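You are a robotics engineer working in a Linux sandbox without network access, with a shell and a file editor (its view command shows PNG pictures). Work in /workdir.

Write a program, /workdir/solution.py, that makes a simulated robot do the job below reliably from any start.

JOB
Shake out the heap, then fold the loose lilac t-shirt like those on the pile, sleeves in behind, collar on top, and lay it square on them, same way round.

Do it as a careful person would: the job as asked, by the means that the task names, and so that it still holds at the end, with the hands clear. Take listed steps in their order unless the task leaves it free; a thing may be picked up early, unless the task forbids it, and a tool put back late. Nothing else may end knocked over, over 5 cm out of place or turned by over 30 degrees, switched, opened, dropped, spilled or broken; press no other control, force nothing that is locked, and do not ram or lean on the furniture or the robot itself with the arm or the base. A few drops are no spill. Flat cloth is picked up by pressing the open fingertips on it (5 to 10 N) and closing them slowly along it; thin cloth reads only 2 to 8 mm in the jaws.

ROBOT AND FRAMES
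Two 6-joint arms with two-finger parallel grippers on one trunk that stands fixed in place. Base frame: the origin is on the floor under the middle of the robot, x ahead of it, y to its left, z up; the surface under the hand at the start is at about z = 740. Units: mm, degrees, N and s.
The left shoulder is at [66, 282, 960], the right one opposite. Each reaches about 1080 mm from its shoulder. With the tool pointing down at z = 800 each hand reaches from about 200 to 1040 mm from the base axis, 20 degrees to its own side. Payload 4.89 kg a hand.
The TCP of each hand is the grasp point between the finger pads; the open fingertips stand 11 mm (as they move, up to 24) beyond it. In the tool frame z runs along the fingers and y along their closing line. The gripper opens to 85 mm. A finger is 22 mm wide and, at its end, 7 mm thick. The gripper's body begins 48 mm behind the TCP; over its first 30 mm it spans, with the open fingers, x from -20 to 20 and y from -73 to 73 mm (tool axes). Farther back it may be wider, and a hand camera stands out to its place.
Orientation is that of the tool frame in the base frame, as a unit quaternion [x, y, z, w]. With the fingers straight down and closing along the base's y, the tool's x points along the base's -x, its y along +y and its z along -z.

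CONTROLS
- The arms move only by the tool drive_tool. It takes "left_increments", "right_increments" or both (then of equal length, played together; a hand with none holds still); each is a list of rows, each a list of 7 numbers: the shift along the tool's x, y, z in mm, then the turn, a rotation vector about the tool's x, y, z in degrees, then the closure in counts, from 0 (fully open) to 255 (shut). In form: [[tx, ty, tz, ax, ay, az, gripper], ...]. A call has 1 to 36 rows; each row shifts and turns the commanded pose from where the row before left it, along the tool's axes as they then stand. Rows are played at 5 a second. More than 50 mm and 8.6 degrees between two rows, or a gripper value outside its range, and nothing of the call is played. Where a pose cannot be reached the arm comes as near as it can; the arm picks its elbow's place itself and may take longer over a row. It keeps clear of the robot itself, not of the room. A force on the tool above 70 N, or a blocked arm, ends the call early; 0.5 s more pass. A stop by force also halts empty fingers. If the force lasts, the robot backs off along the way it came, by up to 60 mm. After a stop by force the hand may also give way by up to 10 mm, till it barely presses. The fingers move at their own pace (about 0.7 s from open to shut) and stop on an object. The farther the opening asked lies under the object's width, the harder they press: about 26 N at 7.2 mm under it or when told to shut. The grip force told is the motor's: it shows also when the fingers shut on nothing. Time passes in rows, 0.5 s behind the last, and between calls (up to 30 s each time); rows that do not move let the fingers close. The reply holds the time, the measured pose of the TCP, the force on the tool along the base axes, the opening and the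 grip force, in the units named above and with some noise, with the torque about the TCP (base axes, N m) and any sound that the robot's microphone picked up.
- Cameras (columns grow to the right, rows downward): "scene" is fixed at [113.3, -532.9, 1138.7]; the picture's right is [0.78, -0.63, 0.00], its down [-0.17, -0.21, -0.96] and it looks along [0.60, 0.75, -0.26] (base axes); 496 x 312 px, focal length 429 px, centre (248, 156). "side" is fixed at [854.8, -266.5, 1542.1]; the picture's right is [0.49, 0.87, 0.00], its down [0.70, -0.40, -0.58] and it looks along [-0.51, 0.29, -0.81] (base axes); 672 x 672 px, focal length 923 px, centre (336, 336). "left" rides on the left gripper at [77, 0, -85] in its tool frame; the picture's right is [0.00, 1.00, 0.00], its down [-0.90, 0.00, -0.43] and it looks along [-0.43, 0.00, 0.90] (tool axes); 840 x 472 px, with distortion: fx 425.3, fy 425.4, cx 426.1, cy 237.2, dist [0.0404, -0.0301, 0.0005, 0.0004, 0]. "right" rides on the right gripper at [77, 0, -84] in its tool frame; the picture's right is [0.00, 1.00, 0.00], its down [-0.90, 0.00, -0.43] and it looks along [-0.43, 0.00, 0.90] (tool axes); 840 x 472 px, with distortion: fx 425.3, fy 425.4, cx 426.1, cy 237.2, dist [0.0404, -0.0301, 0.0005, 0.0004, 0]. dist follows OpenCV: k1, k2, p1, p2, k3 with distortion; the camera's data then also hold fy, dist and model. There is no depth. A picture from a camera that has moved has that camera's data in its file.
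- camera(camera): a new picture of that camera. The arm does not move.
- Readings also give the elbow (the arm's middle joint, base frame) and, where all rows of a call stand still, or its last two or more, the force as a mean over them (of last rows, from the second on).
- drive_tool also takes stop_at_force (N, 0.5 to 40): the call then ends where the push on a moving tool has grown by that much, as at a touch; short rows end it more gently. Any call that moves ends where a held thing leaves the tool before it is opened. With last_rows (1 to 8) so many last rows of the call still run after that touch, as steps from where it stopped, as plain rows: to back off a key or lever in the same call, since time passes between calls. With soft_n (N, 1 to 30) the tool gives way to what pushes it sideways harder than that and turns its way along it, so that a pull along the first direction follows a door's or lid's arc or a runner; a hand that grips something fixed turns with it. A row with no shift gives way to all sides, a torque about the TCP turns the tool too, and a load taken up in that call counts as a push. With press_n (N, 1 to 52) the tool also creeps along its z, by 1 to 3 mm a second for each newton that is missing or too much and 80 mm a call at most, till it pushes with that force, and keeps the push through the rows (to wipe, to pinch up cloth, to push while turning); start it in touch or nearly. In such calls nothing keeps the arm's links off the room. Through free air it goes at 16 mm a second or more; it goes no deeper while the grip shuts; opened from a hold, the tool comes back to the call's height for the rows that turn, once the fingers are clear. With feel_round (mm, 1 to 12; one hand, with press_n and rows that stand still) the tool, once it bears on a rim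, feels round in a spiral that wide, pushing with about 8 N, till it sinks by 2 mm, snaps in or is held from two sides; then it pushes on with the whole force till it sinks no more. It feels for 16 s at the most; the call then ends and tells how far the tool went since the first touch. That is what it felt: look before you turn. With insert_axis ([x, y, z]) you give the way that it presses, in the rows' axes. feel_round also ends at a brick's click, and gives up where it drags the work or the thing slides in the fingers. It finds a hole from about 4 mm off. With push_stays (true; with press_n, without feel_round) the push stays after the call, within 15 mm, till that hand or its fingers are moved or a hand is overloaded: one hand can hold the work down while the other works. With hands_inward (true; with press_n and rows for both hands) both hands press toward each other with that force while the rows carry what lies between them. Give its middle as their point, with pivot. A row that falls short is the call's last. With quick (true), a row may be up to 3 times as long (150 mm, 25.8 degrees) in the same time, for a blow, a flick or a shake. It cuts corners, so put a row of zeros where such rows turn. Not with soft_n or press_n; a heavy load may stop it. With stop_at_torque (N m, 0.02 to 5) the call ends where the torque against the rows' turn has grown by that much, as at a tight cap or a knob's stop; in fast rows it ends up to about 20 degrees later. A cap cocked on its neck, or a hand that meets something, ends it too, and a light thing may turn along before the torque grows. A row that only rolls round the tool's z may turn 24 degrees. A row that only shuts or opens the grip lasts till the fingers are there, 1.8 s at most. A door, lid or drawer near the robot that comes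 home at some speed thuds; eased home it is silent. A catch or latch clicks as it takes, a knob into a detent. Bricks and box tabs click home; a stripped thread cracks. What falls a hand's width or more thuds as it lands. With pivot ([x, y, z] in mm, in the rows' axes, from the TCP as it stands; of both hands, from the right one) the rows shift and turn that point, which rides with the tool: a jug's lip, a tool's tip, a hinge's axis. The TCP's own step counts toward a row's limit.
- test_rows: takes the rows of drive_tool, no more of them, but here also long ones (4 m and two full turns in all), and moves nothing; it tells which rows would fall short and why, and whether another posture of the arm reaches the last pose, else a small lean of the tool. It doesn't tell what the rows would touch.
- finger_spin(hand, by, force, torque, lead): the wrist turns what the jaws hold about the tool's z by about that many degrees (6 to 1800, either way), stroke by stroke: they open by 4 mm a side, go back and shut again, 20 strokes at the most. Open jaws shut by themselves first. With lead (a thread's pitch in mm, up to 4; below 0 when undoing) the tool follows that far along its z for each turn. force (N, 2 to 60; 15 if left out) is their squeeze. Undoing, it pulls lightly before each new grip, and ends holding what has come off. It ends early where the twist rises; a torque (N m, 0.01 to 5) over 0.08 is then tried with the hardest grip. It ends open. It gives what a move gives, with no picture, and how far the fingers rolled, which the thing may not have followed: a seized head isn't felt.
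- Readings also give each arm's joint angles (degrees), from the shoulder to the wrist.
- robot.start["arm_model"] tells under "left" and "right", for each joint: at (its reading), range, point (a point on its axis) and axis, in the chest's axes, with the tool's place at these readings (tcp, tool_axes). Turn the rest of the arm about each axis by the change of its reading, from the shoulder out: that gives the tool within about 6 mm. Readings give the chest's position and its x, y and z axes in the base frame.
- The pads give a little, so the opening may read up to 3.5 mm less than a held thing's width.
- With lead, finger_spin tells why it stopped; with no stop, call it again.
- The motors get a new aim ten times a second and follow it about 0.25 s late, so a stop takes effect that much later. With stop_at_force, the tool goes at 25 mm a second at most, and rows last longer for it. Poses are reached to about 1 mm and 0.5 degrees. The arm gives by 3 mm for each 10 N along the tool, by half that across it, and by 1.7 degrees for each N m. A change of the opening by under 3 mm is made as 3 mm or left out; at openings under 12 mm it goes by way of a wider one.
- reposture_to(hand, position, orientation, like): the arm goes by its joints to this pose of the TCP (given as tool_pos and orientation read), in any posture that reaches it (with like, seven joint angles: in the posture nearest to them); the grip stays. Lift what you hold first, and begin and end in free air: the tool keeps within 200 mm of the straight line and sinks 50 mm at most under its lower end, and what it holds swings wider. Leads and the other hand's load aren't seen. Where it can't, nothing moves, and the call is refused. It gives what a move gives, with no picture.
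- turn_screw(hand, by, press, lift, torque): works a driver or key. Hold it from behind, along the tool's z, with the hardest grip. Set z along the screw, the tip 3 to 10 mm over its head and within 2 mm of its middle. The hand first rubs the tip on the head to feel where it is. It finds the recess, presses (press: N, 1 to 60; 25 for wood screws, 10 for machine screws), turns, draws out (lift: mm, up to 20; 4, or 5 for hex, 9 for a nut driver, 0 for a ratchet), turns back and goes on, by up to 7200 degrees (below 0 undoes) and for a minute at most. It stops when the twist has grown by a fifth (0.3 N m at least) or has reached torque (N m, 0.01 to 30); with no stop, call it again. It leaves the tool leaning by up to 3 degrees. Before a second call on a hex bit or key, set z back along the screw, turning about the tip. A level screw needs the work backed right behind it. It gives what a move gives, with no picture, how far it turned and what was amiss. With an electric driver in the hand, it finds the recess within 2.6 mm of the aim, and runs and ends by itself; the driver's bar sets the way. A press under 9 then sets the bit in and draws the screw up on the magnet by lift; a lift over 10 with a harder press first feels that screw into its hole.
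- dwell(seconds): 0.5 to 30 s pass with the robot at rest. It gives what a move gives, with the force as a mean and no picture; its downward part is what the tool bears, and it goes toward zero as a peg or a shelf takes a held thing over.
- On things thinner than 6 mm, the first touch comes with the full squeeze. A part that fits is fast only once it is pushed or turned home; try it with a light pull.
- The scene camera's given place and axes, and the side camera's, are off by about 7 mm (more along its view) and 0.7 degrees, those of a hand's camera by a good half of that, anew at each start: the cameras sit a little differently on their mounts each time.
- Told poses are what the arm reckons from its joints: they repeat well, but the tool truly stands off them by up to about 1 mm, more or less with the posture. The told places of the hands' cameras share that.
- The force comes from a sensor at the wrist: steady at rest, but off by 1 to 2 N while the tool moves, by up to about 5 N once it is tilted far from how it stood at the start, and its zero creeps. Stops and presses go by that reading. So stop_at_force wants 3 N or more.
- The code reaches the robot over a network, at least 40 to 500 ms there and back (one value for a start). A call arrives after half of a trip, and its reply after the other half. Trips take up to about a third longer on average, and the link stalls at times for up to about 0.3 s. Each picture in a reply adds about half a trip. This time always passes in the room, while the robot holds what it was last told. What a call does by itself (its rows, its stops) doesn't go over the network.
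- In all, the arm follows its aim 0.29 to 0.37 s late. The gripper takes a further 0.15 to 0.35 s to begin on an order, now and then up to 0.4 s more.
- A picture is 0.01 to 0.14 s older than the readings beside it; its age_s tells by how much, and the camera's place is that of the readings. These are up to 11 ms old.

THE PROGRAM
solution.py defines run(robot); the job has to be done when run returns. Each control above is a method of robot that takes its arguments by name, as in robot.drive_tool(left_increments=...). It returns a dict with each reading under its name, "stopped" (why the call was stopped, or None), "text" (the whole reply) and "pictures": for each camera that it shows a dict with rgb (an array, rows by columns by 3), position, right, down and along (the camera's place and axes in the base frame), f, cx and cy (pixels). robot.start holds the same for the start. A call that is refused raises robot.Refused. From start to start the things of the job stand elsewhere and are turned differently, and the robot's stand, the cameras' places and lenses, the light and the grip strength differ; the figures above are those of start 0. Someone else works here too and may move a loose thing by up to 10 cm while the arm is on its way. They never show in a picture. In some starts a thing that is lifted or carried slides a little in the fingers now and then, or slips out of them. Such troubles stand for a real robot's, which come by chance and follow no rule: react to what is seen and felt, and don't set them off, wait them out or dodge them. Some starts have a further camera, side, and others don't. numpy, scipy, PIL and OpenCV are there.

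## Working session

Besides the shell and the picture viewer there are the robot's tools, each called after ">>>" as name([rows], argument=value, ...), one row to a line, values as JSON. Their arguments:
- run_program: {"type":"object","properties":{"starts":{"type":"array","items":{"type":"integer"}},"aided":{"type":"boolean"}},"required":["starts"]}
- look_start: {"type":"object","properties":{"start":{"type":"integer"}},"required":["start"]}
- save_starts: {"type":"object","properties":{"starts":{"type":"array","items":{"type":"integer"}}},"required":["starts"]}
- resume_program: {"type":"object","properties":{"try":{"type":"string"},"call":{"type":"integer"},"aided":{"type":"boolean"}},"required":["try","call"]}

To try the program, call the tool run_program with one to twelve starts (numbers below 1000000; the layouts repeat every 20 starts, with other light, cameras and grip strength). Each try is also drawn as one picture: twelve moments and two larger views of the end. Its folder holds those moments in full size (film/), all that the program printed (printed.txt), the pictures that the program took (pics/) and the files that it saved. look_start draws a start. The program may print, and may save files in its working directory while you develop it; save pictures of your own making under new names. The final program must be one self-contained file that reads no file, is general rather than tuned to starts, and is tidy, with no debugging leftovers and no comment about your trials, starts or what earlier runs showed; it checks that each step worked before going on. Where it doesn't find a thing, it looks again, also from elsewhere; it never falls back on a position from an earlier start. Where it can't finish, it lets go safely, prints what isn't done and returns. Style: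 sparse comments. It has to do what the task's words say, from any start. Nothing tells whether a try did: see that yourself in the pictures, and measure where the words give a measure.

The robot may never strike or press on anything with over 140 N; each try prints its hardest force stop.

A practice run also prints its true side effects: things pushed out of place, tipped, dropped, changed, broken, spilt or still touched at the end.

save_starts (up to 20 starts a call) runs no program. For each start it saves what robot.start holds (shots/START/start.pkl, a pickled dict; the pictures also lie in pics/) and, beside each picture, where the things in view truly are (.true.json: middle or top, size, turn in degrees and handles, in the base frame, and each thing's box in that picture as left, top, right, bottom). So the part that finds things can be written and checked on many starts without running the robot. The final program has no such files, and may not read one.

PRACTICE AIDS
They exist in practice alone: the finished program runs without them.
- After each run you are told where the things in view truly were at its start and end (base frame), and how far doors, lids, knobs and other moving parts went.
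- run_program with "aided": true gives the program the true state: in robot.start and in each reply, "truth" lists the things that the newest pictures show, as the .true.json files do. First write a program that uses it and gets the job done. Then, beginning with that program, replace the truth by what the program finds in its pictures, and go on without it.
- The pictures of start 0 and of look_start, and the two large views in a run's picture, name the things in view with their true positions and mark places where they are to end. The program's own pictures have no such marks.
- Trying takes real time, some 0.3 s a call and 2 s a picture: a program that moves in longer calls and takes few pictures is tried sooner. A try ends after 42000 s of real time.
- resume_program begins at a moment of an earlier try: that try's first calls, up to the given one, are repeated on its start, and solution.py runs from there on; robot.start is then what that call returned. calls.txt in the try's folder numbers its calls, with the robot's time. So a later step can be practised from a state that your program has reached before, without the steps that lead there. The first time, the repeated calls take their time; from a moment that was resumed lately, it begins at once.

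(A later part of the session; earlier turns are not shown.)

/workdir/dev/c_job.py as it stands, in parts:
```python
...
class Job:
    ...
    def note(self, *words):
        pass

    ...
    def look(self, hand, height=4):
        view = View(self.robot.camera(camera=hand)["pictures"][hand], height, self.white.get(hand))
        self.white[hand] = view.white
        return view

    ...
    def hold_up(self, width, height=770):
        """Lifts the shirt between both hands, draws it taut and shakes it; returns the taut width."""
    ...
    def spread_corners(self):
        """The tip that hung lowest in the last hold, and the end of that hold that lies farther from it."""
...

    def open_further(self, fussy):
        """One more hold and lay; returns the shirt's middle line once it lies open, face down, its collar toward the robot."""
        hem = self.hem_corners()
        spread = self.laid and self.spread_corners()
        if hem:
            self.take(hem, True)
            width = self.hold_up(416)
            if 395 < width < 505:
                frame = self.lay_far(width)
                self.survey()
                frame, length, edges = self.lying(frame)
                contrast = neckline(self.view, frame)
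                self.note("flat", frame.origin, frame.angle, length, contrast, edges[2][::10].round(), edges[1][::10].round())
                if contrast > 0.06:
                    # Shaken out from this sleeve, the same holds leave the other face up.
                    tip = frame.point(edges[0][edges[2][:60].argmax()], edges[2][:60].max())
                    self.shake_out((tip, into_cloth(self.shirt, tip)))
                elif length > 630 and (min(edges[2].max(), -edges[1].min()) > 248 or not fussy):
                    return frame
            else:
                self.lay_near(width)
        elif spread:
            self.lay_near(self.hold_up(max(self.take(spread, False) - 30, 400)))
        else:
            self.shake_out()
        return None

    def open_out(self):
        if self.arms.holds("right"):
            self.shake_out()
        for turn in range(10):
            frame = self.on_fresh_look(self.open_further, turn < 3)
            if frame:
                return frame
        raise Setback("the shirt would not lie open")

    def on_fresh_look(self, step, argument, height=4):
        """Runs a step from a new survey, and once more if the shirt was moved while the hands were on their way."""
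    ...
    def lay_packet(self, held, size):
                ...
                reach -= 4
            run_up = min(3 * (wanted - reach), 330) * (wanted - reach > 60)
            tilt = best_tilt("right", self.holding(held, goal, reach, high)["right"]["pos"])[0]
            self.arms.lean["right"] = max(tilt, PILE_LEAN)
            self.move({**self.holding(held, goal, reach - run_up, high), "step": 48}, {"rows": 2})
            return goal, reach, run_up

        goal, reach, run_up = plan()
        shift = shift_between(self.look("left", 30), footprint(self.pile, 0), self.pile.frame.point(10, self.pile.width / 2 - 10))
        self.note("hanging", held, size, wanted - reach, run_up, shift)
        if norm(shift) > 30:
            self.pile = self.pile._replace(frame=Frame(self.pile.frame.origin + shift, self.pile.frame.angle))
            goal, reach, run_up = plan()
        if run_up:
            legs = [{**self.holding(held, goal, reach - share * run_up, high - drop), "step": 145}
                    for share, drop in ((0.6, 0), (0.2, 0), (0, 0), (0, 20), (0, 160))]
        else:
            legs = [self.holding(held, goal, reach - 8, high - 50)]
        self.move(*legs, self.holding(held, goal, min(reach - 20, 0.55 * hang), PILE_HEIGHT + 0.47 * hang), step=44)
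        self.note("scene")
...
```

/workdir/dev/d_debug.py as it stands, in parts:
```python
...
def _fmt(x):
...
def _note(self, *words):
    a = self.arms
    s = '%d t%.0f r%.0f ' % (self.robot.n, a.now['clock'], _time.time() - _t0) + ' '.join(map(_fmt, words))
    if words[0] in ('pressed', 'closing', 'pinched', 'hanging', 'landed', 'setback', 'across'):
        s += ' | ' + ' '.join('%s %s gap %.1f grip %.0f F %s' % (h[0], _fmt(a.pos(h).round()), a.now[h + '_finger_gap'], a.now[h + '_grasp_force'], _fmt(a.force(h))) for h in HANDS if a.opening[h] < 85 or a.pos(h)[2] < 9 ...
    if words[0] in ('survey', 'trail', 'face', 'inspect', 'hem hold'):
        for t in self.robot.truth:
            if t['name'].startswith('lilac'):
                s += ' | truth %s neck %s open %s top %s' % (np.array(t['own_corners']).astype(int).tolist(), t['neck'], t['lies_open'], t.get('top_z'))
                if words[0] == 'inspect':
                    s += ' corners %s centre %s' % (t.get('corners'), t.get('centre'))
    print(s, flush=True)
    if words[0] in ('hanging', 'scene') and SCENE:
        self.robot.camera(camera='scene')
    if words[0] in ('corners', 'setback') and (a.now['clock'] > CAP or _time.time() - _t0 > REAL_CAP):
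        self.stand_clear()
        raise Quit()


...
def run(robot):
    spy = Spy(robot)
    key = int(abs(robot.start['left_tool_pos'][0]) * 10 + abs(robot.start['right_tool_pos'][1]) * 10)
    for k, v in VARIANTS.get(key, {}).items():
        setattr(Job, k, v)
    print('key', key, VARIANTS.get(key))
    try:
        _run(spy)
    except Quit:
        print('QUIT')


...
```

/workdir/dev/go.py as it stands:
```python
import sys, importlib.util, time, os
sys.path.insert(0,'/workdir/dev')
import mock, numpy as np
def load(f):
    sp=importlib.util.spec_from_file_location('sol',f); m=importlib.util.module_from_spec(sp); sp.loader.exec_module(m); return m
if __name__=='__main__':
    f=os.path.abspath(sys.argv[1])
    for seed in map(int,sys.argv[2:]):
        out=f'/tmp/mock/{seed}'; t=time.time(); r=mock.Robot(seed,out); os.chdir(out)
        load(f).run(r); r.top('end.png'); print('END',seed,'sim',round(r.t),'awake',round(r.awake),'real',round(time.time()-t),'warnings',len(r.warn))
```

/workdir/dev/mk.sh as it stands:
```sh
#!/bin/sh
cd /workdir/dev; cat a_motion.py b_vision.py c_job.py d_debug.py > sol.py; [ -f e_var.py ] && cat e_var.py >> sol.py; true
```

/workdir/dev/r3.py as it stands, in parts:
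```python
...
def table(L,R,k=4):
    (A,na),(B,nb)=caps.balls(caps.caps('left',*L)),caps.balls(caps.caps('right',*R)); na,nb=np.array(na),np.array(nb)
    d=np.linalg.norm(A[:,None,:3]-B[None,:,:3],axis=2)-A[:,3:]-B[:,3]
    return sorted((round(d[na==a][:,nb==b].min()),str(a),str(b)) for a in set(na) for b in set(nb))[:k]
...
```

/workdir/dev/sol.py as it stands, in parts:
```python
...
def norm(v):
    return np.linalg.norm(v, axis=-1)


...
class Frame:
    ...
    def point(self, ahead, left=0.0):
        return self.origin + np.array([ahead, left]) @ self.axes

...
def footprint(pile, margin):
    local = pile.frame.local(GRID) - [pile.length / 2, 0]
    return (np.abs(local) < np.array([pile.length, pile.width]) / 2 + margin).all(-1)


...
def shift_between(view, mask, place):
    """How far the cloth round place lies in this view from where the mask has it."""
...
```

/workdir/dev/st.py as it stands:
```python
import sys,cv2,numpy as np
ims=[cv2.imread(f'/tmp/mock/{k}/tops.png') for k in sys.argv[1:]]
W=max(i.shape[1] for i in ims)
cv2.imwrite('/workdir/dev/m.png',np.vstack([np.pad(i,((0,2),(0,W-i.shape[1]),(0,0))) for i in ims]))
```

```bash
cd /workdir/dev; python3 - <<'E'
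s=open('c_job.py').read()
s=s.replace("""        shift = shift_between(self.look("left", 30), footprint(self.pile, 0), self.pile.frame.point(10, self.pile.width / 2 - 10))
        self.note("hanging", held, size, wanted - reach, run_up, shift)
        if norm(shift) > 30:
""","""        shift = shift_between(self.look("left", 30), footprint(self.pile, 0), self.pile.frame.point(10, self.pile.width / 2 - 10))
        self.note("hanging", held, size, wanted - reach, run_up, shift)
        if norm(shift) > 30 and not run_up:
""")
s=s.replace("def open_further(self, fussy):","def open_further(self, turn):")
s=s.replace("spread = self.laid and self.spread_corners()","spread = self.laid and turn != 5 and self.spread_corners()")
s=s.replace("> 248 or not fussy):","> 248 or turn > 2):")
s=s.replace("self.on_fresh_look(self.open_further, turn < 3)","self.on_fresh_look(self.open_further, turn)")
s=s.replace("self.hold_up(416)","self.hold_up(432)")
open('c_job.py','w').write(s)
d=open('d_debug.py').read()
d=d.replace("""    a = self.arms
    s = '%d""","""    a = self.arms
    if self.pile and not hasattr(self, 'layout'):
        c = self.pile.frame.point(self.pile.length / 2)
        self.layout = int(np.argmin(norm(np.array(PILES) - c) + 500 * (np.abs(np.array(NEARS) - self.table.near) > 25)))
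        self.__dict__.update(VARIANTS.get(self.layout, {}))
        print('layout', self.layout, VARIANTS.get(self.layout), self.table, _fmt(c), self.pile.frame.angle, self.pile.length, self.pile.width)
    s = '%d""")
d=d.replace("""    key = int(abs(robot.start['left_tool_pos'][0]) * 10 + abs(robot.start['right_tool_pos'][1]) * 10)
    for k, v in VARIANTS.get(key, {}).items():
        setattr(Job, k, v)
    print('key', key, VARIANTS.get(key))
""","")
d+="""PILES = [(497,445),(536,338),(636,452),(579,478),(520,510),(484,405),(549,405),(581,535),(490,422),(531,342),(511,352),(505,368),(652,387),(513,499),(564,515),(557,509),(711,471),(541,475),(638,449),(544,487)]
NEARS = [395 if k == 16 else 295 if k in (2,7,12,15,17,18,19) else 245 for k in range(20)]
"""
open('d_debug.py','w').write(d)
E
cat > e_var.py <<'E'
B = dict(bump=True)
VARIANTS = {7: B, 12: B, 6: B}
CAP, REAL_CAP = 2350, 110000
E
./mk.sh; (O=a timeout 560 python3 g1.py 6 1 > /tmp/a.txt 2>&1 &) ; O=b timeout 560 python3 g1.py 16 1 > /tmp/b.txt 2>&1; sleep 8; cut -c1-260 /tmp/a.txt; echo; cut -c1-260 /tmp/b.txt; python3 st.py a b
```

```text
pile [549. 405.] -12.000000000000002 -147.0
layout 6 {'bump': True} Table(near=np.float64(254.0), far=np.float64(1014.0), right=np.float64(-468.0)) [529.9 401.9] -11.154745795153671 347.35287052572824 273.42161070198256
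8 t6 r2 shift left [-10. 0.]
9 t6 r2 shift right [-14. 4.]
12 t11 r3 closing | l [310. 76. 743.] gap 14.0 grip 0 F [ 0.2 -0.1 6.1] r [ 308. -362. 744.] gap 14.0 grip 0 F [0.6 0. 6.4]
   !! call 13 left fingertip under the table [310.  76. 734.]
   !! call 13 right fingertip under the table [ 307. -361.  735.]
13 t14 r4 closing | l [310. 76. 735.] gap 3.2 grip 26 F [0.1 0.3 1.2] r [ 307. -361. 736.] gap 3.2 grip 26 F [-0.2 -0. 1.2]
17 t22 r11 hem hold 438 | truth [[295, 91, 742], [295, -385, 742], [805, 205, 742], [805, -499, 742]] neck [976.0, -147.0, 742.0] open 0 top 742.0
24 t35 r18 flat [ 284.3 -102.5] 0.265 670 0.00154 [ 82. 209. 279. 283. 250. 230. 232. 234. 235. 237. 239. 242.] [ -81. -209. -279. -283. -252. -230. -232. -232. -235. -237. -237. -242.]
26 t38 r19 shift left [-22. -10.]
27 t38 r19 shift right [-6. 6.]
30 t44 r20 closing | l [906. 117. 750.] gap 14.0 grip 0 F [-1.5 -0.2 4.6] r [388. 160. 747.] gap 14.0 grip 0 F [-0.2 -1.7 4.1]
31 t46 r21 closing | l [910. 116. 743.] gap 3.2 grip 26 F [ 0.9 -1.4 1.8] r [391. 163. 740.] gap 3.2 grip 26 F [1.3 1.1 1.2]
38 t55 r25 half [286.7 -76.3] -0.00012 [129.7 121.2] [ 71. 129. 129. 129. 129. 127. 125. 125. 125. 123. 119. 107.] [ -89. -211. -281. -295. -259. -233. -233. -235. -235. -235. -235. -237.]
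40 t59 r25 shift right [-12. 2.]
41 t59 r25 shift left [-16. 4.]
44 t64 r26 closing | l [ 381. -330. 747.] gap 14.0 grip 0 F [-0.1 2.5 4.6] r [ 913. -295. 750.] gap 14.0 grip 0 F [-1.4 1.1 3.5]
45 t66 r28 closing | l [ 384. -334. 740.] gap 3.2 grip 26 F [ 0.8 -0.3 1.1] r [ 918. -295. 743.] gap 3.2 grip 26 F [0.8 0.3 1.6]
52 t75 r32 strip left 560 4.1 [ 91. 139. 140. 139. 139. 138. 135. 134. 136. 135. 130. 118.] [ -69. -131. -134. -135. -136. -136. -137. -134. -134. -133. -132. -122.]
52 t75 r32 strip left 560 4.1 [ 91. 139. 140. 139. 139. 138. 135. 134. 136. 135. 130. 118.] [ -69. -131. -134. -135. -136. -136. -137. -134. -134. -133. -132. -122.]
54 t78 r33 shift left [-10. -2.]
55 t78 r33 shift right [-12. 6.]
58 t83 r34 closing | l [304. 2. 749.] gap 14.0 grip 0 F [ 0.1 -0.4 5.7] r [ 312. -214. 751.] gap 14.0 grip 0 F [-0.1 0.2 6. ]
59 t86 r36 closing | l [304. 2. 741.] gap 3.2 grip 26 F [ 1.4 -0.6 1.7] r [ 312. -214. 743.] gap 3.2 grip 26 F [-0.8 1.2 1.1]
62 t90 r40 across 664 35.7 431 492 -7.14 | l [ 361. 10. 1123.] gap 3.2 grip 26 F [-0. -2.3 -0.9] r [ 355. -222. 1124.] gap 3.2 grip 26 F [ 0.4 2.1 -0.8]
68 t99 r45 packet 351 0.041 [ 87. 141. 139. 139. 139. 139. 139. 137. 131. 131.] [-103. -139. -137. -139. -139. -137. -139. -137. -133. -127.] [12. 6. 2. 0. -2. -2. 0. 0. 6. 8.]
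70 t101 r45 shift left [-10. -4.]
71 t101 r46 shift right [-12. 2.]
74 t107 r47 closing | l [467. -19. 754.] gap 14.0 grip 0 F [ 0.4 -0.3 7.3] r [ 465. -201. 754.] gap 14.0 grip 0 F [0.6 0.7 6.8]
75 t109 r50 closing | l [467. -19. 746.] gap 3.2 grip 26 F [ 0.8 -0.1 2.1] r [ 465. -201. 745.] gap 3.2 grip 26 F [0. 0. 0.8]
81 t118 r54 closing | l [480. -23. 753.] gap 14.0 grip 0 F [ 0.2 -0.1 6.8] r [ 478. -197. 753.] gap 14.0 grip 0 F [0.2 0.6 7.4]
82 t120 r58 closing | l [480. -23. 744.] gap 3.2 grip 26 F [ 0.6 -0.3 4. ] r [ 478. -197. 744.] gap 3.2 grip 26 F [0.3 0.5 2.3]
86 t128 r70 hanging {l:[36.3 87.7] r:[ 34.3 -85.6]} 351 0 0 [4. 8.] | l [ 806. 437. 1151.] gap 3.2 grip 26 F [-0.6 -2.5 -0.8] r [ 770. 267. 1151.] gap 3.2 grip 26 F [ 2.1 4.5 -0.7]

pile [711. 471.] 8.0 -81.0
layout 16 None Table(near=np.float64(392.0), far=np.float64(1136.0), right=np.float64(-416.0)) [696.7 469.5] 8.510416130431807 347.59567090909843 273.56057067314
8 t6 r2 shift left [8. 4.]
9 t6 r2 shift right [ 4. -4.]
12 t11 r3 closing | l [466. 142. 743.] gap 14.0 grip 0 F [0.6 0.3 5.6] r [ 462. -305. 743.] gap 14.0 grip 0 F [-0.2 0.7 6.1]
16 t20 r10 hem hold 438 | truth [[445, 157, 742], [445, -319, 742], [955, 271, 742], [955, -433, 742]] neck [1126.0, -81.0, 742.0] open 0 top 742.0
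23 t33 r17 flat [394. -24.] 0 646 0.00329 [ 77. 203. 273. 275. 247. 227. 229. 231. 231. 233. 235. 233.] [ -79. -201. -273. -269. -247. -229. -229. -231. -231. -233. -233. -237.]
25 t36 r18 shift left [6. 4.]
26 t36 r18 shift right [10. 8.]
29 t42 r19 closing | l [992. 199. 746.] gap 14.0 grip 0 F [-1.2 -0.7 4.4] r [514. 236. 749.] gap 14.0 grip 0 F [-0.4 -1.2 3.4]
36 t51 r22 half [396. -8.] 3.53e-15 [149. 123.] [ 69. 149. 149. 145. 143. 141. 137. 135. 129. 127. 123. 107.] [ -89. -211. -279. -273. -251. -231. -231. -231. -231. -231. -229. -233.]
38 t54 r23 shift right [ 4. -4.]
39 t54 r23 shift left [8. 0.]
42 t60 r24 closing | l [ 515. -266. 748.] gap 14.0 grip 0 F [0.1 1.3 3.9] r [1000. -227. 746.] gap 14.0 grip 0 F [-1.1 0.7 4.4]
49 t69 r28 strip right 626 2.62 [ 74. 152. 149. 147. 145. 142. 140. 138. 135. 133. 132. 110.] [ -82. -146. -147. -145. -144. -142. -138. -137. -135. -133. -132. -128.]
49 t69 r28 strip right 626 2.62 [ 74. 152. 149. 147. 145. 142. 140. 138. 135. 133. 132. 110.] [ -82. -146. -147. -145. -144. -142. -138. -137. -135. -133. -132. -128.]
51 t71 r28 shift left [6. 0.]
52 t71 r28 shift right [2. 0.]
55 t77 r29 closing | l [442. 104. 749.] gap 14.0 grip 0 F [ 0.6 -0.9 6.1] r [ 431. -142. 751.] gap 14.0 grip 0 F [-0.5 -0.3 5.5]
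58 t81 r33 across 656 40.7 444 509 3.77 | l [ 489. 111. 1119.] gap 3.2 grip 26 F [ 0.4 -2.4 -0.9] r [ 485. -152. 1119.] gap 3.2 grip 26 F [ 0.1 2. -0.8]
64 t90 r38 packet 331 0.0155 [ 90. 149. 156. 160. 161. 160. 156. 153. 147. 93.] [ -88. -158. -157. -161. -162. -159. -157. -154. -150. -141.] [33. 16. 6. -2. -2. -0. -0. -1. 2. 7. 15.]
64 t90 r38 DOUBT the folded shirt is not like those on the pile
66 t92 r38 shift left [ 8. -4.]
67 t92 r39 shift right [6. 0.]
70 t98 r40 closing | l [618. 91. 758.] gap 14.0 grip 0 F [-0.6 -0.5 6.4] r [ 603. -123. 757.] gap 14.0 grip 0 F [-0.3 0.9 7.1]
76 t107 r44 closing | l [629. 83. 756.] gap 14.0 grip 0 F [ 0.5 -0.4 7. ] r [ 615. -116. 754.] gap 14.0 grip 0 F [-0. 0.4 7.8]
80 t115 r56 hanging {l:[37.6 99.3] r:[ 37.9 -101.1]} 331 180 330 [-88. -24.] | l [ 430. 530. 1131.] gap 3.2 grip 26 F [-0.5 -2.7 -1.1] r [ 460. 331. 1131.] gap 3.2 grip 26 F [ 1.3 6.6 -1.1]
82 t118 r60 scene
84 t120 r63 landed | l [561. 549. 796.] gap 3.2 grip 26 F [ 0.2 -1.3 0.7] r [591. 351. 796.] gap 3.2 grip 26 F [0.9 1.2 0.3]
88 t125 r65 inspect [[ 0.1 24.3] [-7.8 21.5]] 0.0717 [0.00762 0.0121 0.0201 0.0207 0.0114 0.0168] [524.9 443.5] 8.62 347 274 | truth [[629, 524, 795], [721, 369, 798], [701, 585, 781], [731, 434, 803]] neck [854.0, 493.0, 781.0] open 0 top 835.8257021950633 co
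88 t125 r65 scene
The shirt lies folded on the pile.
END 16 sim 126 awake 59 real 65 warnings 0
```

```bash
cd /workdir; tail -5 /tmp/a.txt | cut -c1-260; grep -h "flat \|hem hold" runs/01[123]_start*/printed.txt | cut -c1-250; echo; grep -A3 -h "hem hold" runs/01[12]_start16/printed.txt | cut -c1-300
```

```text
90 t133 r77 landed | l [416. 514. 796.] gap 3.2 grip 26 F [ 0.5 -1.2 -0.4] r [381. 344. 796.] gap 3.2 grip 26 F [1. 1.5 1.2]
94 t138 r78 inspect [[ 3.8 5.3] [-14.5 -0.9]] 0.0714 [0.00888 0.012 0.0179 0.0214 0.0134 0.0107] [359.5 435.5] -11.2 348 274 | truth [[566, 464, 796], [518, 327, 789], [536, 453, 800], [483, 360, 796]] neck [671.0, 375.0, 782.0] open 0 top 830.2991088692247 co
94 t138 r78 scene
The shirt lies folded on the pile.
END 6 sim 139 awake 71 real 78 warnings 2
59 t125 r6254 hem hold 470 | truth [[841, -37, 742], [843, -509, 744], [331, -631, 766], [369, 47, 747]] neck [458.0, -315.0, 759.0] open 0.76 top 783.0
64 t136 r6842 flat [312.2 -94.8] 18.5 629 0.0218 [-30. 167. 249. 306. 286. 248. 218. 208. 212. 208. 188.] [ -70. -238. -255. -238. -221. -218. -215. -208. -201. -195. -186.]
57 t123 r6144 hem hold 406 | truth [[954, 28, 742], [949, -449, 742], [464, -575, 767], [499, 117, 746]] neck [563.0, -245.0, 754.0] open 0.76 top 770.0
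62 t134 r6699 flat [434.9 -25.9] 0.764 672 0.0223 [ 73. 194. 299. 297. 278. 245. 242. 241. 241. 240. 241. 242.] [ -87. -222. -313. -299. -288. -243. -242. -241. -242. -240. -241. -242.]
78 t176 r8212 hem hold 470 | truth [[870, -468, 742], [826, 11, 742], [363, 102, 765], [386, -572, 747]] neck [486.0, -215.0, 746.0] open 0.73 top 770.0
60 t122 r6847 hem hold 470 | truth [[822, 125, 753], [834, -338, 744], [334, -477, 762], [361, 202, 754]] neck [436.0, -147.0, 751.0] open 0.76 top 777.0
65 t135 r7288 flat [256.7 -42.6] 0.928 670 0.0136 [ 66. 207. 294. 279. 260. 239. 238. 237. 238. 237. 238. 247.] [ -94. -221. -318. -315. -294. -237. -238. -237. -238. -237. -238. -233.]
80 t185 r9361 hem hold 470 | truth [[877, -391, 742], [821, 83, 742], [416, 131, 759], [408, -522, 747]] neck [480.0, -159.0, 746.0] open 0.72 top 779.0
85 t198 r9899 flat [307.7 -85.9] -0.227 678 0.104 [ 83. 221. 307. 284. 260. 242. 240. 241. 241. 241. 239. 241.] [ -75. -193. -295. -282. -266. -242. -242. -239. -239. -241. -241. -247.]
109 t250 r12504 hem hold 438 | truth [[424, 71, 745], [797, 122, 763], [832, -194, 741], [364, -223, 741]] neck [573.0, -95.0, 743.0] open 0.56 top 794.0
114 t264 r12886 flat [401.9 -20.4] -6.24 592 0.0199 [-21. 152. 203. 252. 262. 247. 223. 232. 234. 233. 183.] [ -37. -210. -286. -275. -247. -226. -230. -233. -233. -234. -248.]
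59 t124 r6630 hem hold 470 | truth [[834, 170, 748], [839, -289, 745], [350, -434, 769], [351, 247, 748]] neck [459.0, -102.0, 760.0] open 0.75 top 780.0
64 t137 r7027 flat [260. -37.8] 1.3 669 0.0195 [-69. 206. 292. 301. 286. 238. 239. 237. 236. 237. 239. 242.] [ -89. -231. -306. -281. -259. -240. -239. -237. -236. -237. -239. -238.]
80 t167 r7810 hem hold 406 | truth [[925, 232, 747], [931, -239, 747], [358, -284, 741], [395, 256, 746]] neck [270.0, -37.0, 742.0] open 0.93 top 776.0
85 t181 r8280 flat [268.7 -57.6] 2.39 657 0.0228 [ 75. 216. 314. 346. 315. 242. 240. 240. 239. 239. 240. 240.] [ -89. -232. -313. -301. -298. -242. -241. -239. -238. -238. -241. -231.]
58 t132 r7087 hem hold 470 | truth [[827, 79, 742], [829, -397, 743], [331, -525, 754], [359, 154, 748]] neck [438.0, -199.0, 759.0] open 0.75 top 775.0
63 t145 r7596 flat [ 270.9 -120.4] 2.39 666 0.019 [-61. 209. 299. 282. 264. 239. 239. 238. 238. 237. 239. 238.] [ -91. -231. -304. -280. -261. -237. -238. -238. -239. -237. -238. -242.]
79 t174 r9050 hem hold 470 | truth [[885, -319, 742], [848, 158, 742], [383, 280, 744], [411, -410, 746]] neck [489.0, -53.0, 746.0] open 0.72 top 770.0
84 t186 r9420 flat [315.8 -27.2] 0.227 676 0.101 [ 84. 226. 310. 284. 257. 239. 237. 239. 240. 240. 240. 240.] [ -66. -188. -298. -288. -275. -239. -239. -237. -238. -240. -240. -250.]
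108 t234 r11779 hem hold 438 | truth [[388, 60, 773], [756, 64, 748], [839, -176, 741], [343, -201, 741]] neck [581.0, -113.0, 742.0] open 0.51 top 789.0
113 t248 r12256 flat [380.4 -50.5] 2.69 621 0.018 [ 78. 201. 296. 292. 265. 238. 239. 238. 237. 237. 242.] [ -87. -222. -298. -279. -260. -241. -240. -238. -237. -236. -233.]

57 t123 r6144 hem hold 406 | truth [[954, 28, 742], [949, -449, 742], [464, -575, 767], [499, 117, 746]] neck [563.0, -245.0, 754.0] open 0.76 top 770.0
62 t134 r6699 survey | truth [[1106, 202, 744], [1105, -253, 753], [546, -292, 741], [542, 235, 741]] neck [443.0, -32.0, 742.0] open 0.93 top 763.0
62 t134 r6699 flat [434.9 -25.9] 0.764 672 0.0223 [ 73. 194. 299. 297. 278. 245. 242. 241. 241. 240. 241. 242.] [ -87. -222. -313. -299. -288. -243. -242. -241. -242. -240. -241. -242.]
64 t138 r6708 shift left [-8. -6.]
```

```bash
cd /workdir/dev; cat > e_var.py <<'E'
B = dict(bump=True)
VARIANTS = {7: B, 12: B, 6: B}
CAP, REAL_CAP = 215, 10500
E
./mk.sh; cp sol.py ../solution.py; python3 -c "import ast;ast.parse(open('/workdir/solution.py').read())"
```

```text
(no output)
```

>>> run_program(starts=[27,36,32,20,26,33])

```text
start 27: the program ran to its end; ended at 288 s after 134 calls; force stops 0; side effects: none; picture: runs/018_start27/film.png
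truly, at the start (base frame, mm): lilac t-shirt middle [566.0, 57.0, 784.0], its own corners (two of the hem, then the upper outer ends) [[660.0, 65.0, 744.0], [556.0, 39.0, 742.0], [647.0, 183.0, 752.0], [635.0, -2.0, 741.0]], the middle of its top edge [457.0, 89.0, 745.0], 12% lying open; folded lilac t-shirt middle [581.0, 535.0, 769.0], turned -88.0 degrees; folded lilac t-shirt middle [597.0, 542.0, 749.0], turned -90.0 degrees
truly, at the end (base frame, mm): lilac t-shirt middle [544.0, -107.0, 746.0], its own corners (two of the hem, then the upper outer ends) [[738.0, -169.0, 750.0], [420.0, -449.0, 787.0], [821.0, -256.0, 747.0], [403.0, 268.0, 751.0]], the middle of its top edge [691.0, 93.0, 742.0], 59% lying open
 arm; short by 21.0 mm and 0.0 degrees)
   TEXT 97 left hand out of reach, approached as far as the arm can: row 1 (row 1: the arm would meet the other arm; short by 22.0 mm and 0.0 degrees)
   TEXT 98 left hand out of reach, approached as far as the arm can: row 1 (row 1: the arm would meet the other arm; short by 32.0 mm and 1.0 degrees)
   TEXT 99 left hand out of reach, approached as far as the arm can: row 1 (row 1: the arm would meet the other arm; short by 33.0 mm and 0.0 degrees)
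99 t205 r6139 setback an arm could not make its move | l [ 462. -337. 780.] gap 4.0 grip 36 F [ 2.7 -0.9 1.4] r [ 987. -207. 786.] gap 2.6 grip 36 F [ 1.5 -0.4 -0.5]
   TEXT 101 left hand out of reach, approached as far as the arm can: row 1 (row 1: the arm would meet the other arm; short by 31.0 mm and 0.0 degrees)
105 t214 r6201 survey
105 t214 r6201 corners [(461 -368 105) (1005 -258 92) (995 101 104) (346 88 125)] 0
105 t214 r6201 tip [ 986. -262.]
108 t223 r6240 pressed {r:-0.2} | r [ 975. -243. 740.] gap 56.4 grip 1 F [-0.4 0.4 3. ]
109 t225 r6290 pressed {r:-0.2} | r [ 975. -243. 739.] gap 56.8 grip 2 F [-1. 0.7 6.6]
110 t227 r6339 closing | r [ 976. -242. 744.] gap 14.5 grip 2 F [1. 2.5 9.3]
   STOP 111 stopped in row 7 (right hand): the force on the tool changed by as much as was asked; the commanded pose now lies on the row's line, as far along as the tool got
111 t230 r6419 closing | r [ 975. -243. 744.] gap 3.3 grip 35 F [0.2 0.2 2.6]
112 t231 r6447 pinched | r [ 974. -243. 743.] gap 3.3 grip 36 F [0.8 0.7 5.3]
116 t244 r6751 trail [576.7 16.7] 850
119 t252 r6888 pressed {l:0.9} | l [570. -2. 740.] gap 45.9 grip 1 F [-1.6 0. 5.4] r [ 582. -539. 1050.] gap 3.3 grip 36 F [-0.1 1. -0.5]
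120 t254 r6953 closing | l [570. -3. 743.] gap 11.6 grip 1 F [ 0.6 -0.6 5.4] r [ 582. -539. 1050.] gap 3.3 grip 36 F [ 0. 0.9 -0.6]
   STOP 121 stopped in row 7 (left hand): the force on the tool changed by as much as was asked; the commanded pose now lies on the row's line, as far along as the tool got
121 t261 r7115 closing | l [570. -3. 743.] gap 4.0 grip 12 F [-0.1 -0.2 2.4] r [ 582. -539. 1050.] gap 3.3 grip 36 F [ 0.1 1. -0.4]
122 t263 r7141 pinched | l [570. -2. 743.] gap 4.0 grip 12 F [-0.1 -1. 4.8] r [ 582. -539. 1050.] gap 3.3 grip 36 F [-0.1 0.8 -0.7]
124 t268 r7284 taut 704 0.35
125 t269 r7335 taut 736 0.8
126 t271 r7367 taut 768 2.05
133 t286 r7700 survey
133 t286 r7700 corners [(395 -488 68) (681 -299 127) (819 -280 97) (754 49 129) (658 161 128) (408 276 76)] 0
QUIT

start 36: the program ran to its end; ended at 222 s after 95 calls; force stops 0; side effects: none; picture: runs/018_start36/film.png
truly, at the start (base frame, mm): lilac t-shirt middle [666.0, 58.0, 784.0], its own corners (two of the hem, then the upper outer ends) [[760.0, 66.0, 744.0], [656.0, 39.0, 742.0], [746.0, 183.0, 752.0], [735.0, -2.0, 741.0]], the middle of its top edge [557.0, 89.0, 745.0], 12% lying open; folded lilac t-shirt middle [711.0, 471.0, 769.0], turned -82.0 degrees; folded lilac t-shirt middle [725.0, 486.0, 749.0], turned -84.0 degrees
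truly, at the end (base frame, mm): lilac t-shirt middle [744.0, 19.0, 750.0], its own corners (two of the hem, then the upper outer ends) [[886.0, 294.0, 758.0], [864.0, -63.0, 775.0], [687.0, -261.0, 741.0], [631.0, 236.0, 741.0]], the middle of its top edge [503.0, -55.0, 742.0], 60% lying open

50 t112 r4506 shift left [ 8. -2.]
51 t112 r4508 shift right [10. -8.]
53 t116 r4561 pressed {l:-0.1 r:-0.4} | l [961. 147. 745.] gap 46.2 grip 1 F [-1.3 0.4 6.4] r [ 973. -300. 743.] gap 46.2 grip 1 F [ 0. -0.2 6.5]
54 t122 r4708 closing | l [961. 147. 744.] gap 13.6 grip 0 F [-1. 0.2 5.9] r [ 973. -300. 744.] gap 13.6 grip 0 F [-0.3 -0.3 5.6]
55 t128 r4858 pinched | l [961. 147. 743.] gap 0.7 grip 0 F [-1.7 0.9 5.6] r [ 974. -300. 742.] gap 0.0 grip 31 F [-0.8 -0.7 5.6]
59 t134 r5008 pressed {l:-0.9 r:-0.5} | l [950. 139. 745.] gap 46.9 grip 0 F [-1.3 0.8 5.6] r [ 962. -291. 742.] gap 46.9 grip 1 F [ 0.1 -0.4 6.6]
60 t140 r5190 closing | l [950. 139. 744.] gap 13.6 grip 0 F [-1.7 0.4 6.6] r [ 962. -291. 743.] gap 13.9 grip 0 F [-0.1 -1. 5.3]
61 t146 r5391 pinched | l [951. 139. 742.] gap 0.0 grip 30 F [-1.7 0.4 6.3] r [ 962. -291. 742.] gap 0.0 grip 0 F [-0.5 -0.4 6.7]
65 t153 r5551 pressed {l:-0.9 r:-0.5} | l [940. 130. 744.] gap 46.2 grip 1 F [-1. 0.4 6.1] r [ 952. -281. 741.] gap 46.2 grip 1 F [-0.3 -0.4 5.8]
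66 t156 r5633 closing | l [941. 130. 744.] gap 13.6 grip 0 F [ 0.3 -0.3 5.7] r [ 953. -282. 743.] gap 12.2 grip 1 F [-1. -0.4 6. ]
67 t158 r5692 pinched | l [941. 130. 743.] gap 3.7 grip 38 F [-0.7 0.7 6. ] r [ 953. -282. 743.] gap 4.1 grip 38 F [0.8 1. 5.9]
69 t163 r5863 taut 464 4.75
70 t166 r5931 hem hold 438
77 t180 r6260 survey
77 t180 r6260 flat [449.8 -36.2] 1.59 606 0.0227 [-65. 188. 284. 324. 311. 239. 237. 238. 238. 240. 241.] [ -85. -231. -300. -330. -307. -239. -239. -239. -238. -242. -233.]
77 t180 r6260 corners [(445 -112 126) (646 -365 117) (720 -318 115) (1046 -256 110) (1050 219 100) (718 261 113) (628 298 126)] 1
79 t184 r6266 shift left [ 8. -4.]
80 t184 r6268 shift right [10. -2.]
82 t188 r6323 pressed {l:-0.6 r:-0.1} | l [1047. 201. 746.] gap 46.2 grip 1 F [-1. 1.3 2.7] r [1046. -242. 746.] gap 46.9 grip 2 F [-0.9 -0.4 5.7]
83 t190 r6372 closing | l [1048. 200. 748.] gap 12.9 grip 2 F [-2.2 -2.7 6.1] r [1046. -241. 749.] gap 14.3 grip 3 F [1.1 3. 7.9]
84 t196 r6559 pinched | l [1049. 199. 748.] gap 4.1 grip 7 F [-2.1 -3.2 6.3] r [1046. -240. 749.] gap 6.5 grip 7 F [0.2 2.6 6.8]
86 t201 r6710 taut 464 9.95
87 t204 r6772 hem hold 438
94 t220 r7129 survey
94 t220 r7129 flat [ 493.7 -144.9] 35.9 534 0.0176 [-48. 79. 168. 208. 245. 269. 259. 221. 189. 199.] [-162. -241. -259. -249. -247. -222. -175. -162. -79. 54.]
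94 t220 r7129 corners [(486 -126 127) (836 -200 133) (930 -22 129) (883 304 102) (789 326 120) (474 23 126)] 0
QUIT

start 32: the program ran to its end; ended at 255 s after 138 calls; force stops 0; side effects: none; picture: runs/018_start32/film.png
truly, at the start (base frame, mm): lilac t-shirt middle [566.0, 57.0, 784.0], its own corners (two of the hem, then the upper outer ends) [[660.0, 65.0, 744.0], [556.0, 39.0, 742.0], [647.0, 183.0, 752.0], [635.0, -2.0, 741.0]], the middle of its top edge [457.0, 89.0, 745.0], 12% lying open; folded lilac t-shirt middle [652.0, 387.0, 769.0], turned -89.0 degrees; folded lilac t-shirt middle [669.0, 392.0, 749.0], turned -92.0 degrees
truly, at the end (base frame, mm): lilac t-shirt middle [636.0, 390.0, 791.0], its own corners (two of the hem, then the upper outer ends) [[753.0, 478.0, 794.0], [728.0, 374.0, 789.0], [731.0, 301.0, 791.0], [731.0, 502.0, 788.0]], the middle of its top edge [827.0, 363.0, 785.0], 31% lying open
7. -138. -142. -143. -144. -145. -143. -138.]
104 t197 r6324 shift left [ 6. -2.]
105 t197 r6327 shift right [ 6. -4.]
107 t200 r6381 pressed {l:-0.9 r:0.5} | l [345. 23. 741.] gap 48.8 grip 1 F [-1. -0.7 5. ] r [ 332. -208. 742.] gap 48.5 grip 0 F [-0.1 -0.2 3.6]
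108 t202 r6427 closing | l [346. 22. 744.] gap 14.8 grip 4 F [ 0.8 -0.3 7. ] r [ 333. -207. 744.] gap 13.2 grip 3 F [ 1.7 -0.4 6.5]
   STOP 109 stopped in row 6 (left hand): the force on the tool changed by as much as was asked; the commanded pose now lies on the row's line, as far along as the tool got
109 t208 r6690 closing | l [346. 22. 745.] gap 7.2 grip 4 F [-1.3 -0.2 3.3] r [ 333. -207. 745.] gap 6.0 grip 12 F [0.6 0.6 3.7]
110 t209 r6724 pinched | l [345. 23. 744.] gap 7.2 grip 4 F [-0.5 -1.1 3.9] r [ 333. -207. 745.] gap 6.0 grip 11 F [0.9 0.7 3.9]
112 t212 r6798 across 676 34.8 449 517 16.4 | l [ 380. 30. 1132.] gap 3.2 grip 32 F [ 0.2 -0.9 -1.2] r [ 400. -214. 1132.] gap 4.5 grip 32 F [ 0.4 0.7 -0.5]
118 t224 r7016 survey
118 t224 r7016 packet 363 0.087 [125. 143. 146. 147. 146. 147. 146. 145. 131. 134. 65.] [-140. -145. -146. -145. -146. -149. -146. -143. -142. -141. -105.] [185. 3. 1. -0. 0. -1. -2. -2. 0. 3. 89.]
120 t227 r7023 shift left [8. 0.]
121 t227 r7025 shift right [ 8. -6.]
123 t231 r7106 pressed {l:-0.2 r:0.2} | l [512. 14. 743.] gap 60.5 grip 1 F [-1.2 0.6 4.4] r [ 528. -191. 743.] gap 60.5 grip 0 F [-0.2 -0.5 5. ]
124 t233 r7162 closing | l [513. 14. 748.] gap 16.0 grip 6 F [1.2 0. 8.1] r [ 529. -191. 748.] gap 15.5 grip 5 F [1.9 0.8 7.7]
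   STOP 125 stopped in row 6 (right hand): the force on the tool changed by as much as was asked; the commanded pose now lies on the row's line, as far along as the tool got
125 t236 r7251 closing | l [513. 14. 750.] gap 7.2 grip 21 F [0.3 0.1 4.9] r [ 529. -190. 749.] gap 7.5 grip 28 F [-0.4 0.1 3.6]
126 t236 r7279 pinched | l [513. 13. 750.] gap 7.5 grip 21 F [0.8 0.5 5.1] r [ 528. -190. 749.] gap 7.5 grip 29 F [0.7 0.4 4.4]
129 t243 r7490 hanging {l:[ 21.3 101.2] r:[ 19.7 -103.1]} 363 24 0 [0. 0.] | l [ 878. 487. 1162.] gap 6.8 grip 20 F [-0.1 -1.4 -0.6] r [ 876. 283. 1164.] gap 6.8 grip 27 F [-0.4 1.5 -1. ]
131 t245 r7567 scene
133 t248 r7663 landed | l [495. 486. 797.] gap 7.2 grip 20 F [ 1.9 -0.2 1.6] r [492. 281. 797.] gap 6.8 grip 26 F [1.1 0.2 1.3]
137 t254 r7755 inspect [[ 1. 11. ] [11.7 21. ]] 0.111 [0.0208 0.0164 0.0212 0.0232 0.0206 0.0213] [469. 385.] 4.59e-15 359 280
137 t254 r7755 scene
The shirt lies folded on the pile.

start 20: the program ran to its end; ended at 274 s after 138 calls; force stops 0; side effects: none; picture: runs/018_start20/film.png
truly, at the start (base frame, mm): lilac t-shirt middle [500.0, 52.0, 784.0], its own corners (two of the hem, then the upper outer ends) [[406.0, 44.0, 744.0], [510.0, 71.0, 742.0], [419.0, -73.0, 752.0], [431.0, 112.0, 741.0]], the middle of its top edge [609.0, 21.0, 745.0], 12% lying open; folded lilac t-shirt middle [497.0, 445.0, 769.0], turned -93.0 degrees; folded lilac t-shirt middle [513.0, 444.0, 749.0], turned -96.0 degrees
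truly, at the end (base frame, mm): lilac t-shirt middle [491.0, 449.0, 793.0], its own corners (two of the hem, then the upper outer ends) [[596.0, 504.0, 795.0], [584.0, 389.0, 794.0], [546.0, 336.0, 800.0], [579.0, 534.0, 788.0]], the middle of its top edge [679.0, 426.0, 781.0], 31% lying open
 F [-2.2 -0.7 6.2]
97 t207 r6355 pinched | l [ 422. -369. 749.] gap 6.5 grip 6 F [ 1.2 -0.5 6.5] r [ 948. -263. 749.] gap 2.9 grip 24 F [-2.1 -0.5 4.6]
103 t217 r6605 survey
103 t217 r6605 strip right 452 5.14 [ 75. 150. 151. 148. 145. 146. 147. 146. 142. 139. 138. 129.] [ -81. -138. -137. -138. -141. -144. -145. -147. -146. -141. -134. -121.]
103 t217 r6605 strip right 452 5.14 [ 74. 150. 151. 148. 144. 147. 146. 145. 142. 139. 138. 129.] [ -82. -139. -138. -139. -142. -145. -146. -147. -146. -141. -134. -121.]
105 t219 r6612 shift left [-6. -8.]
106 t219 r6614 shift right [-2. 0.]
108 t223 r6668 pressed {l:0.4 r:0.9} | l [325. 47. 742.] gap 48.4 grip 0 F [-0.2 -0.2 4.7] r [ 326. -182. 742.] gap 48.1 grip 0 F [-0.5 0.9 1.8]
109 t225 r6719 pressed {l:0.4 r:0.9} | l [325. 47. 741.] gap 48.8 grip 1 F [-0.2 -0.1 6. ] r [ 326. -182. 741.] gap 48.4 grip 1 F [-0.8 0. 5.6]
110 t227 r6779 closing | l [325. 47. 744.] gap 15.1 grip 3 F [ 0.4 -1.9 7.1] r [ 327. -182. 744.] gap 15.7 grip 4 F [0.5 0.9 6.7]
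111 t233 r6957 pinched | l [325. 47. 745.] gap 3.6 grip 24 F [-1. -0.7 5.4] r [ 326. -182. 744.] gap 7.6 grip 9 F [-0.7 0.2 5.8]
113 t236 r7040 across 664 42.8 458 526 -11.3 | l [ 377. 54. 1121.] gap 3.6 grip 24 F [ 0. -1.1 -0.4] r [ 376. -189. 1121.] gap 6.8 grip 6 F [-0.1 0.9 -0.8]
119 t245 r7244 survey
119 t245 r7244 packet 355 0.114 [ 64. 148. 148. 148. 146. 144. 144. 144. 140. 138. -76.] [ -80. -148. -148. -148. -148. -146. -144. -142. -142. -148. -96.] [ 8. 4. 2. 0. -2. -4. -2. 0. 4. 8.]
121 t248 r7250 shift left [ -4. -10.]
122 t248 r7251 shift right [0. 0.]
124 t252 r7312 pressed {l:1 r:0.1} | l [521. 26. 744.] gap 60.5 grip 1 F [ 0.4 -0.8 4.7] r [ 524. -171. 743.] gap 60.8 grip 1 F [-0.9 0.6 5.1]
125 t253 r7376 closing | l [522. 26. 749.] gap 16.0 grip 6 F [ 0.6 -2. 9.9] r [ 525. -171. 747.] gap 16.4 grip 6 F [ 1.9 0.7 10.5]
126 t255 r7469 pinched | l [521. 26. 751.] gap 7.9 grip 24 F [-0.5 -1.4 9.7] r [ 524. -171. 748.] gap 7.6 grip 18 F [-0.2 1.3 7.8]
129 t262 r7684 hanging {l:[22.1 98.4] r:[ 25.4 -98.8]} 355 0 0 [-8. 6.] | l [ 756. 521. 1154.] gap 6.8 grip 21 F [-0.3 -2.4 -0.9] r [ 743. 324. 1154.] gap 7.2 grip 17 F [-2.2 0.5 0.8]
131 t264 r7754 scene
133 t267 r7832 landed | l [355. 549. 798.] gap 7.2 grip 21 F [ 2. -1. 2.8] r [344. 350. 797.] gap 7.2 grip 17 F [ 0.7 -0.2 1.7]
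137 t273 r7946 inspect [[-0.4 9.6] [17. 20.3]] 0.0904 [0.0172 0.0246 0.023 0.0222 0.0236 0.0173] [320.1 452.3] -4.02 355 279
137 t273 r7946 scene
The shirt lies folded on the pile.

start 26: the program ran to its end; ended at 281 s after 133 calls; force stops 0; side effects: none; picture: runs/018_start26/film.png
truly, at the start (base frame, mm): lilac t-shirt middle [500.0, 52.0, 784.0], its own corners (two of the hem, then the upper outer ends) [[406.0, 44.0, 744.0], [510.0, 71.0, 742.0], [419.0, -73.0, 752.0], [431.0, 112.0, 741.0]], the middle of its top edge [609.0, 21.0, 745.0], 12% lying open; folded lilac t-shirt middle [550.0, 405.0, 769.0], turned -102.0 degrees; folded lilac t-shirt middle [565.0, 409.0, 749.0], turned -105.0 degrees
truly, at the end (base frame, mm): lilac t-shirt middle [521.0, -190.0, 746.0], its own corners (two of the hem, then the upper outer ends) [[692.0, -255.0, 759.0], [386.0, -571.0, 759.0], [818.0, -332.0, 747.0], [370.0, 173.0, 758.0]], the middle of its top edge [674.0, 16.0, 742.0], 62% lying open
ach, approached as far as the arm can: row 1 (row 1: the arm would meet the other arm; short by 7.0 mm and 0.0 degrees)
   TEXT 97 left hand out of reach, approached as far as the arm can: row 1 (row 1: the arm would meet the other arm; short by 24.0 mm and 0.0 degrees)
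   TEXT 98 left hand out of reach, approached as far as the arm can: row 1 (row 1: the arm would meet the other arm; short by 18.0 mm and 0.0 degrees)
   TEXT 99 left hand out of reach, approached as far as the arm can: row 1 (row 1: the arm would meet the other arm; short by 34.0 mm and 1.0 degrees)
99 t201 r6190 setback an arm could not make its move | l [ 410. -390. 785.] gap 3.6 grip 21 F [ 0.5 -1.1 0.4] r [ 954. -285. 783.] gap 2.7 grip 21 F [ 0.1 -0.1 0.7]
   TEXT 101 left hand out of reach, approached as far as the arm can: row 1 (row 1: the arm would meet the other arm; short by 29.0 mm and 0.0 degrees)
105 t210 r6260 survey
105 t210 r6260 corners [(287 -224 131) (408 -431 118) (959 -322 131) (969 -8 107) (322 0 123)] 0
105 t210 r6260 tip [ 946. -328.]
108 t216 r6314 pressed {r:0} | r [ 930. -310. 740.] gap 56.5 grip 0 F [ 0.3 -0.6 4.4]
109 t218 r6357 closing | r [ 931. -308. 744.] gap 14.1 grip 3 F [1. 2.4 8.4]
   STOP 110 stopped in row 7 (right hand): the force on the tool changed by as much as was asked; the commanded pose now lies on the row's line, as far along as the tool got
110 t225 r6554 closing | r [ 930. -310. 745.] gap 5.2 grip 2 F [ 0.5 -0.2 2.4]
111 t227 r6601 pinched | r [ 930. -310. 745.] gap 2.7 grip 21 F [0.3 0.1 4.2]
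115 t240 r6866 trail [453.7 26.3] 866
118 t246 r7007 pressed {l:0.1} | l [449. 6. 740.] gap 46.8 grip 1 F [0.6 0. 5.2] r [ 539. -537. 1050.] gap 2.7 grip 21 F [ 0.6 0.4 -0.5]
119 t249 r7057 closing | l [449. 6. 743.] gap 14.1 grip 1 F [-1.6 -0.1 6. ] r [ 539. -537. 1050.] gap 2.7 grip 21 F [ 0.5 0.5 -0.8]
   STOP 120 stopped in row 7 (left hand): the force on the tool changed by as much as was asked; the commanded pose now lies on the row's line, as far along as the tool got
120 t255 r7220 closing | l [449. 5. 743.] gap 6.1 grip 6 F [ 0.1 -0.1 2.2] r [ 539. -537. 1050.] gap 2.7 grip 21 F [ 0.6 0.4 -0.5]
121 t256 r7244 pinched | l [448. 6. 743.] gap 6.1 grip 6 F [ 0.5 -0.6 4.4] r [ 539. -537. 1050.] gap 2.7 grip 21 F [ 0.7 0.4 -0.9]
123 t262 r7368 taut 704 0.45
124 t264 r7417 taut 736 0.85
125 t265 r7447 taut 768 2
132 t279 r7705 survey
132 t279 r7705 corners [(374 -591 71) (683 -389 122) (823 -359 109) (745 -34 121) (640 75 130) (378 178 52)] 0
QUIT

start 33: the program ran to its end; ended at 260 s after 127 calls; force stops 0; side effects: none; picture: runs/018_start33/film.png
truly, at the start (base frame, mm): lilac t-shirt middle [500.0, 52.0, 784.0], its own corners (two of the hem, then the upper outer ends) [[406.0, 44.0, 744.0], [510.0, 71.0, 742.0], [419.0, -73.0, 752.0], [431.0, 112.0, 741.0]], the middle of its top edge [609.0, 21.0, 745.0], 12% lying open; folded lilac t-shirt middle [513.0, 499.0, 769.0], turned -90.0 degrees; folded lilac t-shirt middle [530.0, 503.0, 749.0], turned -92.0 degrees
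truly, at the end (base frame, mm): lilac t-shirt middle [498.0, 514.0, 792.0], its own corners (two of the hem, then the upper outer ends) [[594.0, 570.0, 791.0], [568.0, 443.0, 799.0], [608.0, 445.0, 787.0], [587.0, 629.0, 790.0]], the middle of its top edge [688.0, 515.0, 781.0], 33% lying open
p 1 F [-0.3 -1.2 4.1]
86 t184 r5844 closing | l [ 387. -305. 749.] gap 12.1 grip 1 F [ 3. -0.4 6.1] r [ 923. -222. 748.] gap 14.0 grip 1 F [-0.2 0.5 5.4]
87 t190 r6002 pinched | l [ 387. -305. 749.] gap 3.9 grip 5 F [ 1.9 -1.7 6.6] r [ 923. -223. 748.] gap 2.3 grip 33 F [-0.9 -0.9 7.3]
93 t200 r6227 survey
93 t200 r6227 strip right 494 3.24 [-49. 161. 159. 155. 151. 149. 149. 149. 147. 147. 143. 139.] [ -67. -144. -146. -145. -145. -147. -147. -149. -149. -149. -141. -135.]
93 t200 r6227 strip right 494 3.24 [-50. 161. 159. 155. 151. 149. 149. 149. 147. 147. 143. 139.] [ -68. -144. -146. -146. -146. -147. -147. -149. -149. -149. -141. -135.]
95 t202 r6235 shift left [2. 4.]
96 t202 r6238 shift right [6. 4.]
98 t206 r6299 pressed {l:-0.1 r:-0.1} | l [306. 113. 741.] gap 48.4 grip 1 F [-0.7 0.6 5.6] r [ 300. -139. 741.] gap 48.8 grip 1 F [ 0. -0.7 5.5]
99 t208 r6367 closing | l [307. 112. 745.] gap 15.2 grip 3 F [ 0.9 -0.3 5.2] r [ 301. -139. 744.] gap 15.2 grip 2 F [1.9 0.7 4.9]
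100 t214 r6573 pinched | l [307. 113. 745.] gap 3.9 grip 11 F [ 0.5 -1. 5.8] r [ 300. -139. 744.] gap 3.5 grip 32 F [-0.3 -0.6 6. ]
102 t217 r6661 across 690 40.8 461 510 -20 | l [ 364. 117. 1125.] gap 3.5 grip 11 F [ 0.1 -1.2 -0.9] r [ 343. -149. 1127.] gap 3.5 grip 32 F [ 0.3 0.8 -1.1]
108 t226 r6858 survey
108 t226 r6858 packet 367 0.113 [122. 153. 154. 155. 154. 155. 154. 153. 148. 151. 98.] [-102. -153. -154. -157. -156. -155. -154. -153. -144. -147. -118.] [10. 5. 2. -0. -1. -2. -1. 0. 2. 3. 8.]
110 t230 r6865 shift left [0. 2.]
111 t230 r6867 shift right [4. 4.]
113 t234 r6954 pressed {l:-0.3 r:-0.3} | l [480. 50. 743.] gap 60.8 grip 1 F [0.1 0.8 5.3] r [ 479. -164. 744.] gap 60.5 grip 1 F [ 0.6 -0.8 5. ]
114 t236 r7019 closing | l [480. 50. 748.] gap 16.0 grip 6 F [ 0.1 -0.4 9.9] r [ 480. -163. 748.] gap 15.6 grip 5 F [ 3.1 -1.1 10.2]
115 t238 r7098 pinched | l [481. 50. 749.] gap 7.4 grip 26 F [2.3 0.3 7.5] r [ 478. -163. 749.] gap 7.4 grip 22 F [-0.6 0.1 7.9]
118 t246 r7320 hanging {l:[ 20.9 106.9] r:[ 24. -105.9]} 367 4 0 [-2. -2.] | l [ 767. 606. 1167.] gap 7.4 grip 25 F [ 0.1 -2.9 -0.5] r [ 767. 394. 1167.] gap 7.0 grip 20 F [-0.1 -1.1 -1.1]
120 t249 r7425 scene
122 t252 r7518 landed | l [358. 610. 798.] gap 7.4 grip 25 F [ 0.9 -0.5 0.2] r [359. 397. 799.] gap 6.6 grip 20 F [ 1.9 -0.8 1. ]
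126 t259 r7601 inspect [[ 2.5 18. ] [14. 26.9]] 0.108 [0.0247 0.0186 0.0273 0.0197 0.0299 0.0212] [334.4 503.3] -0.597 356 280
126 t259 r7601 scene
The shirt lies folded on the pile.
```

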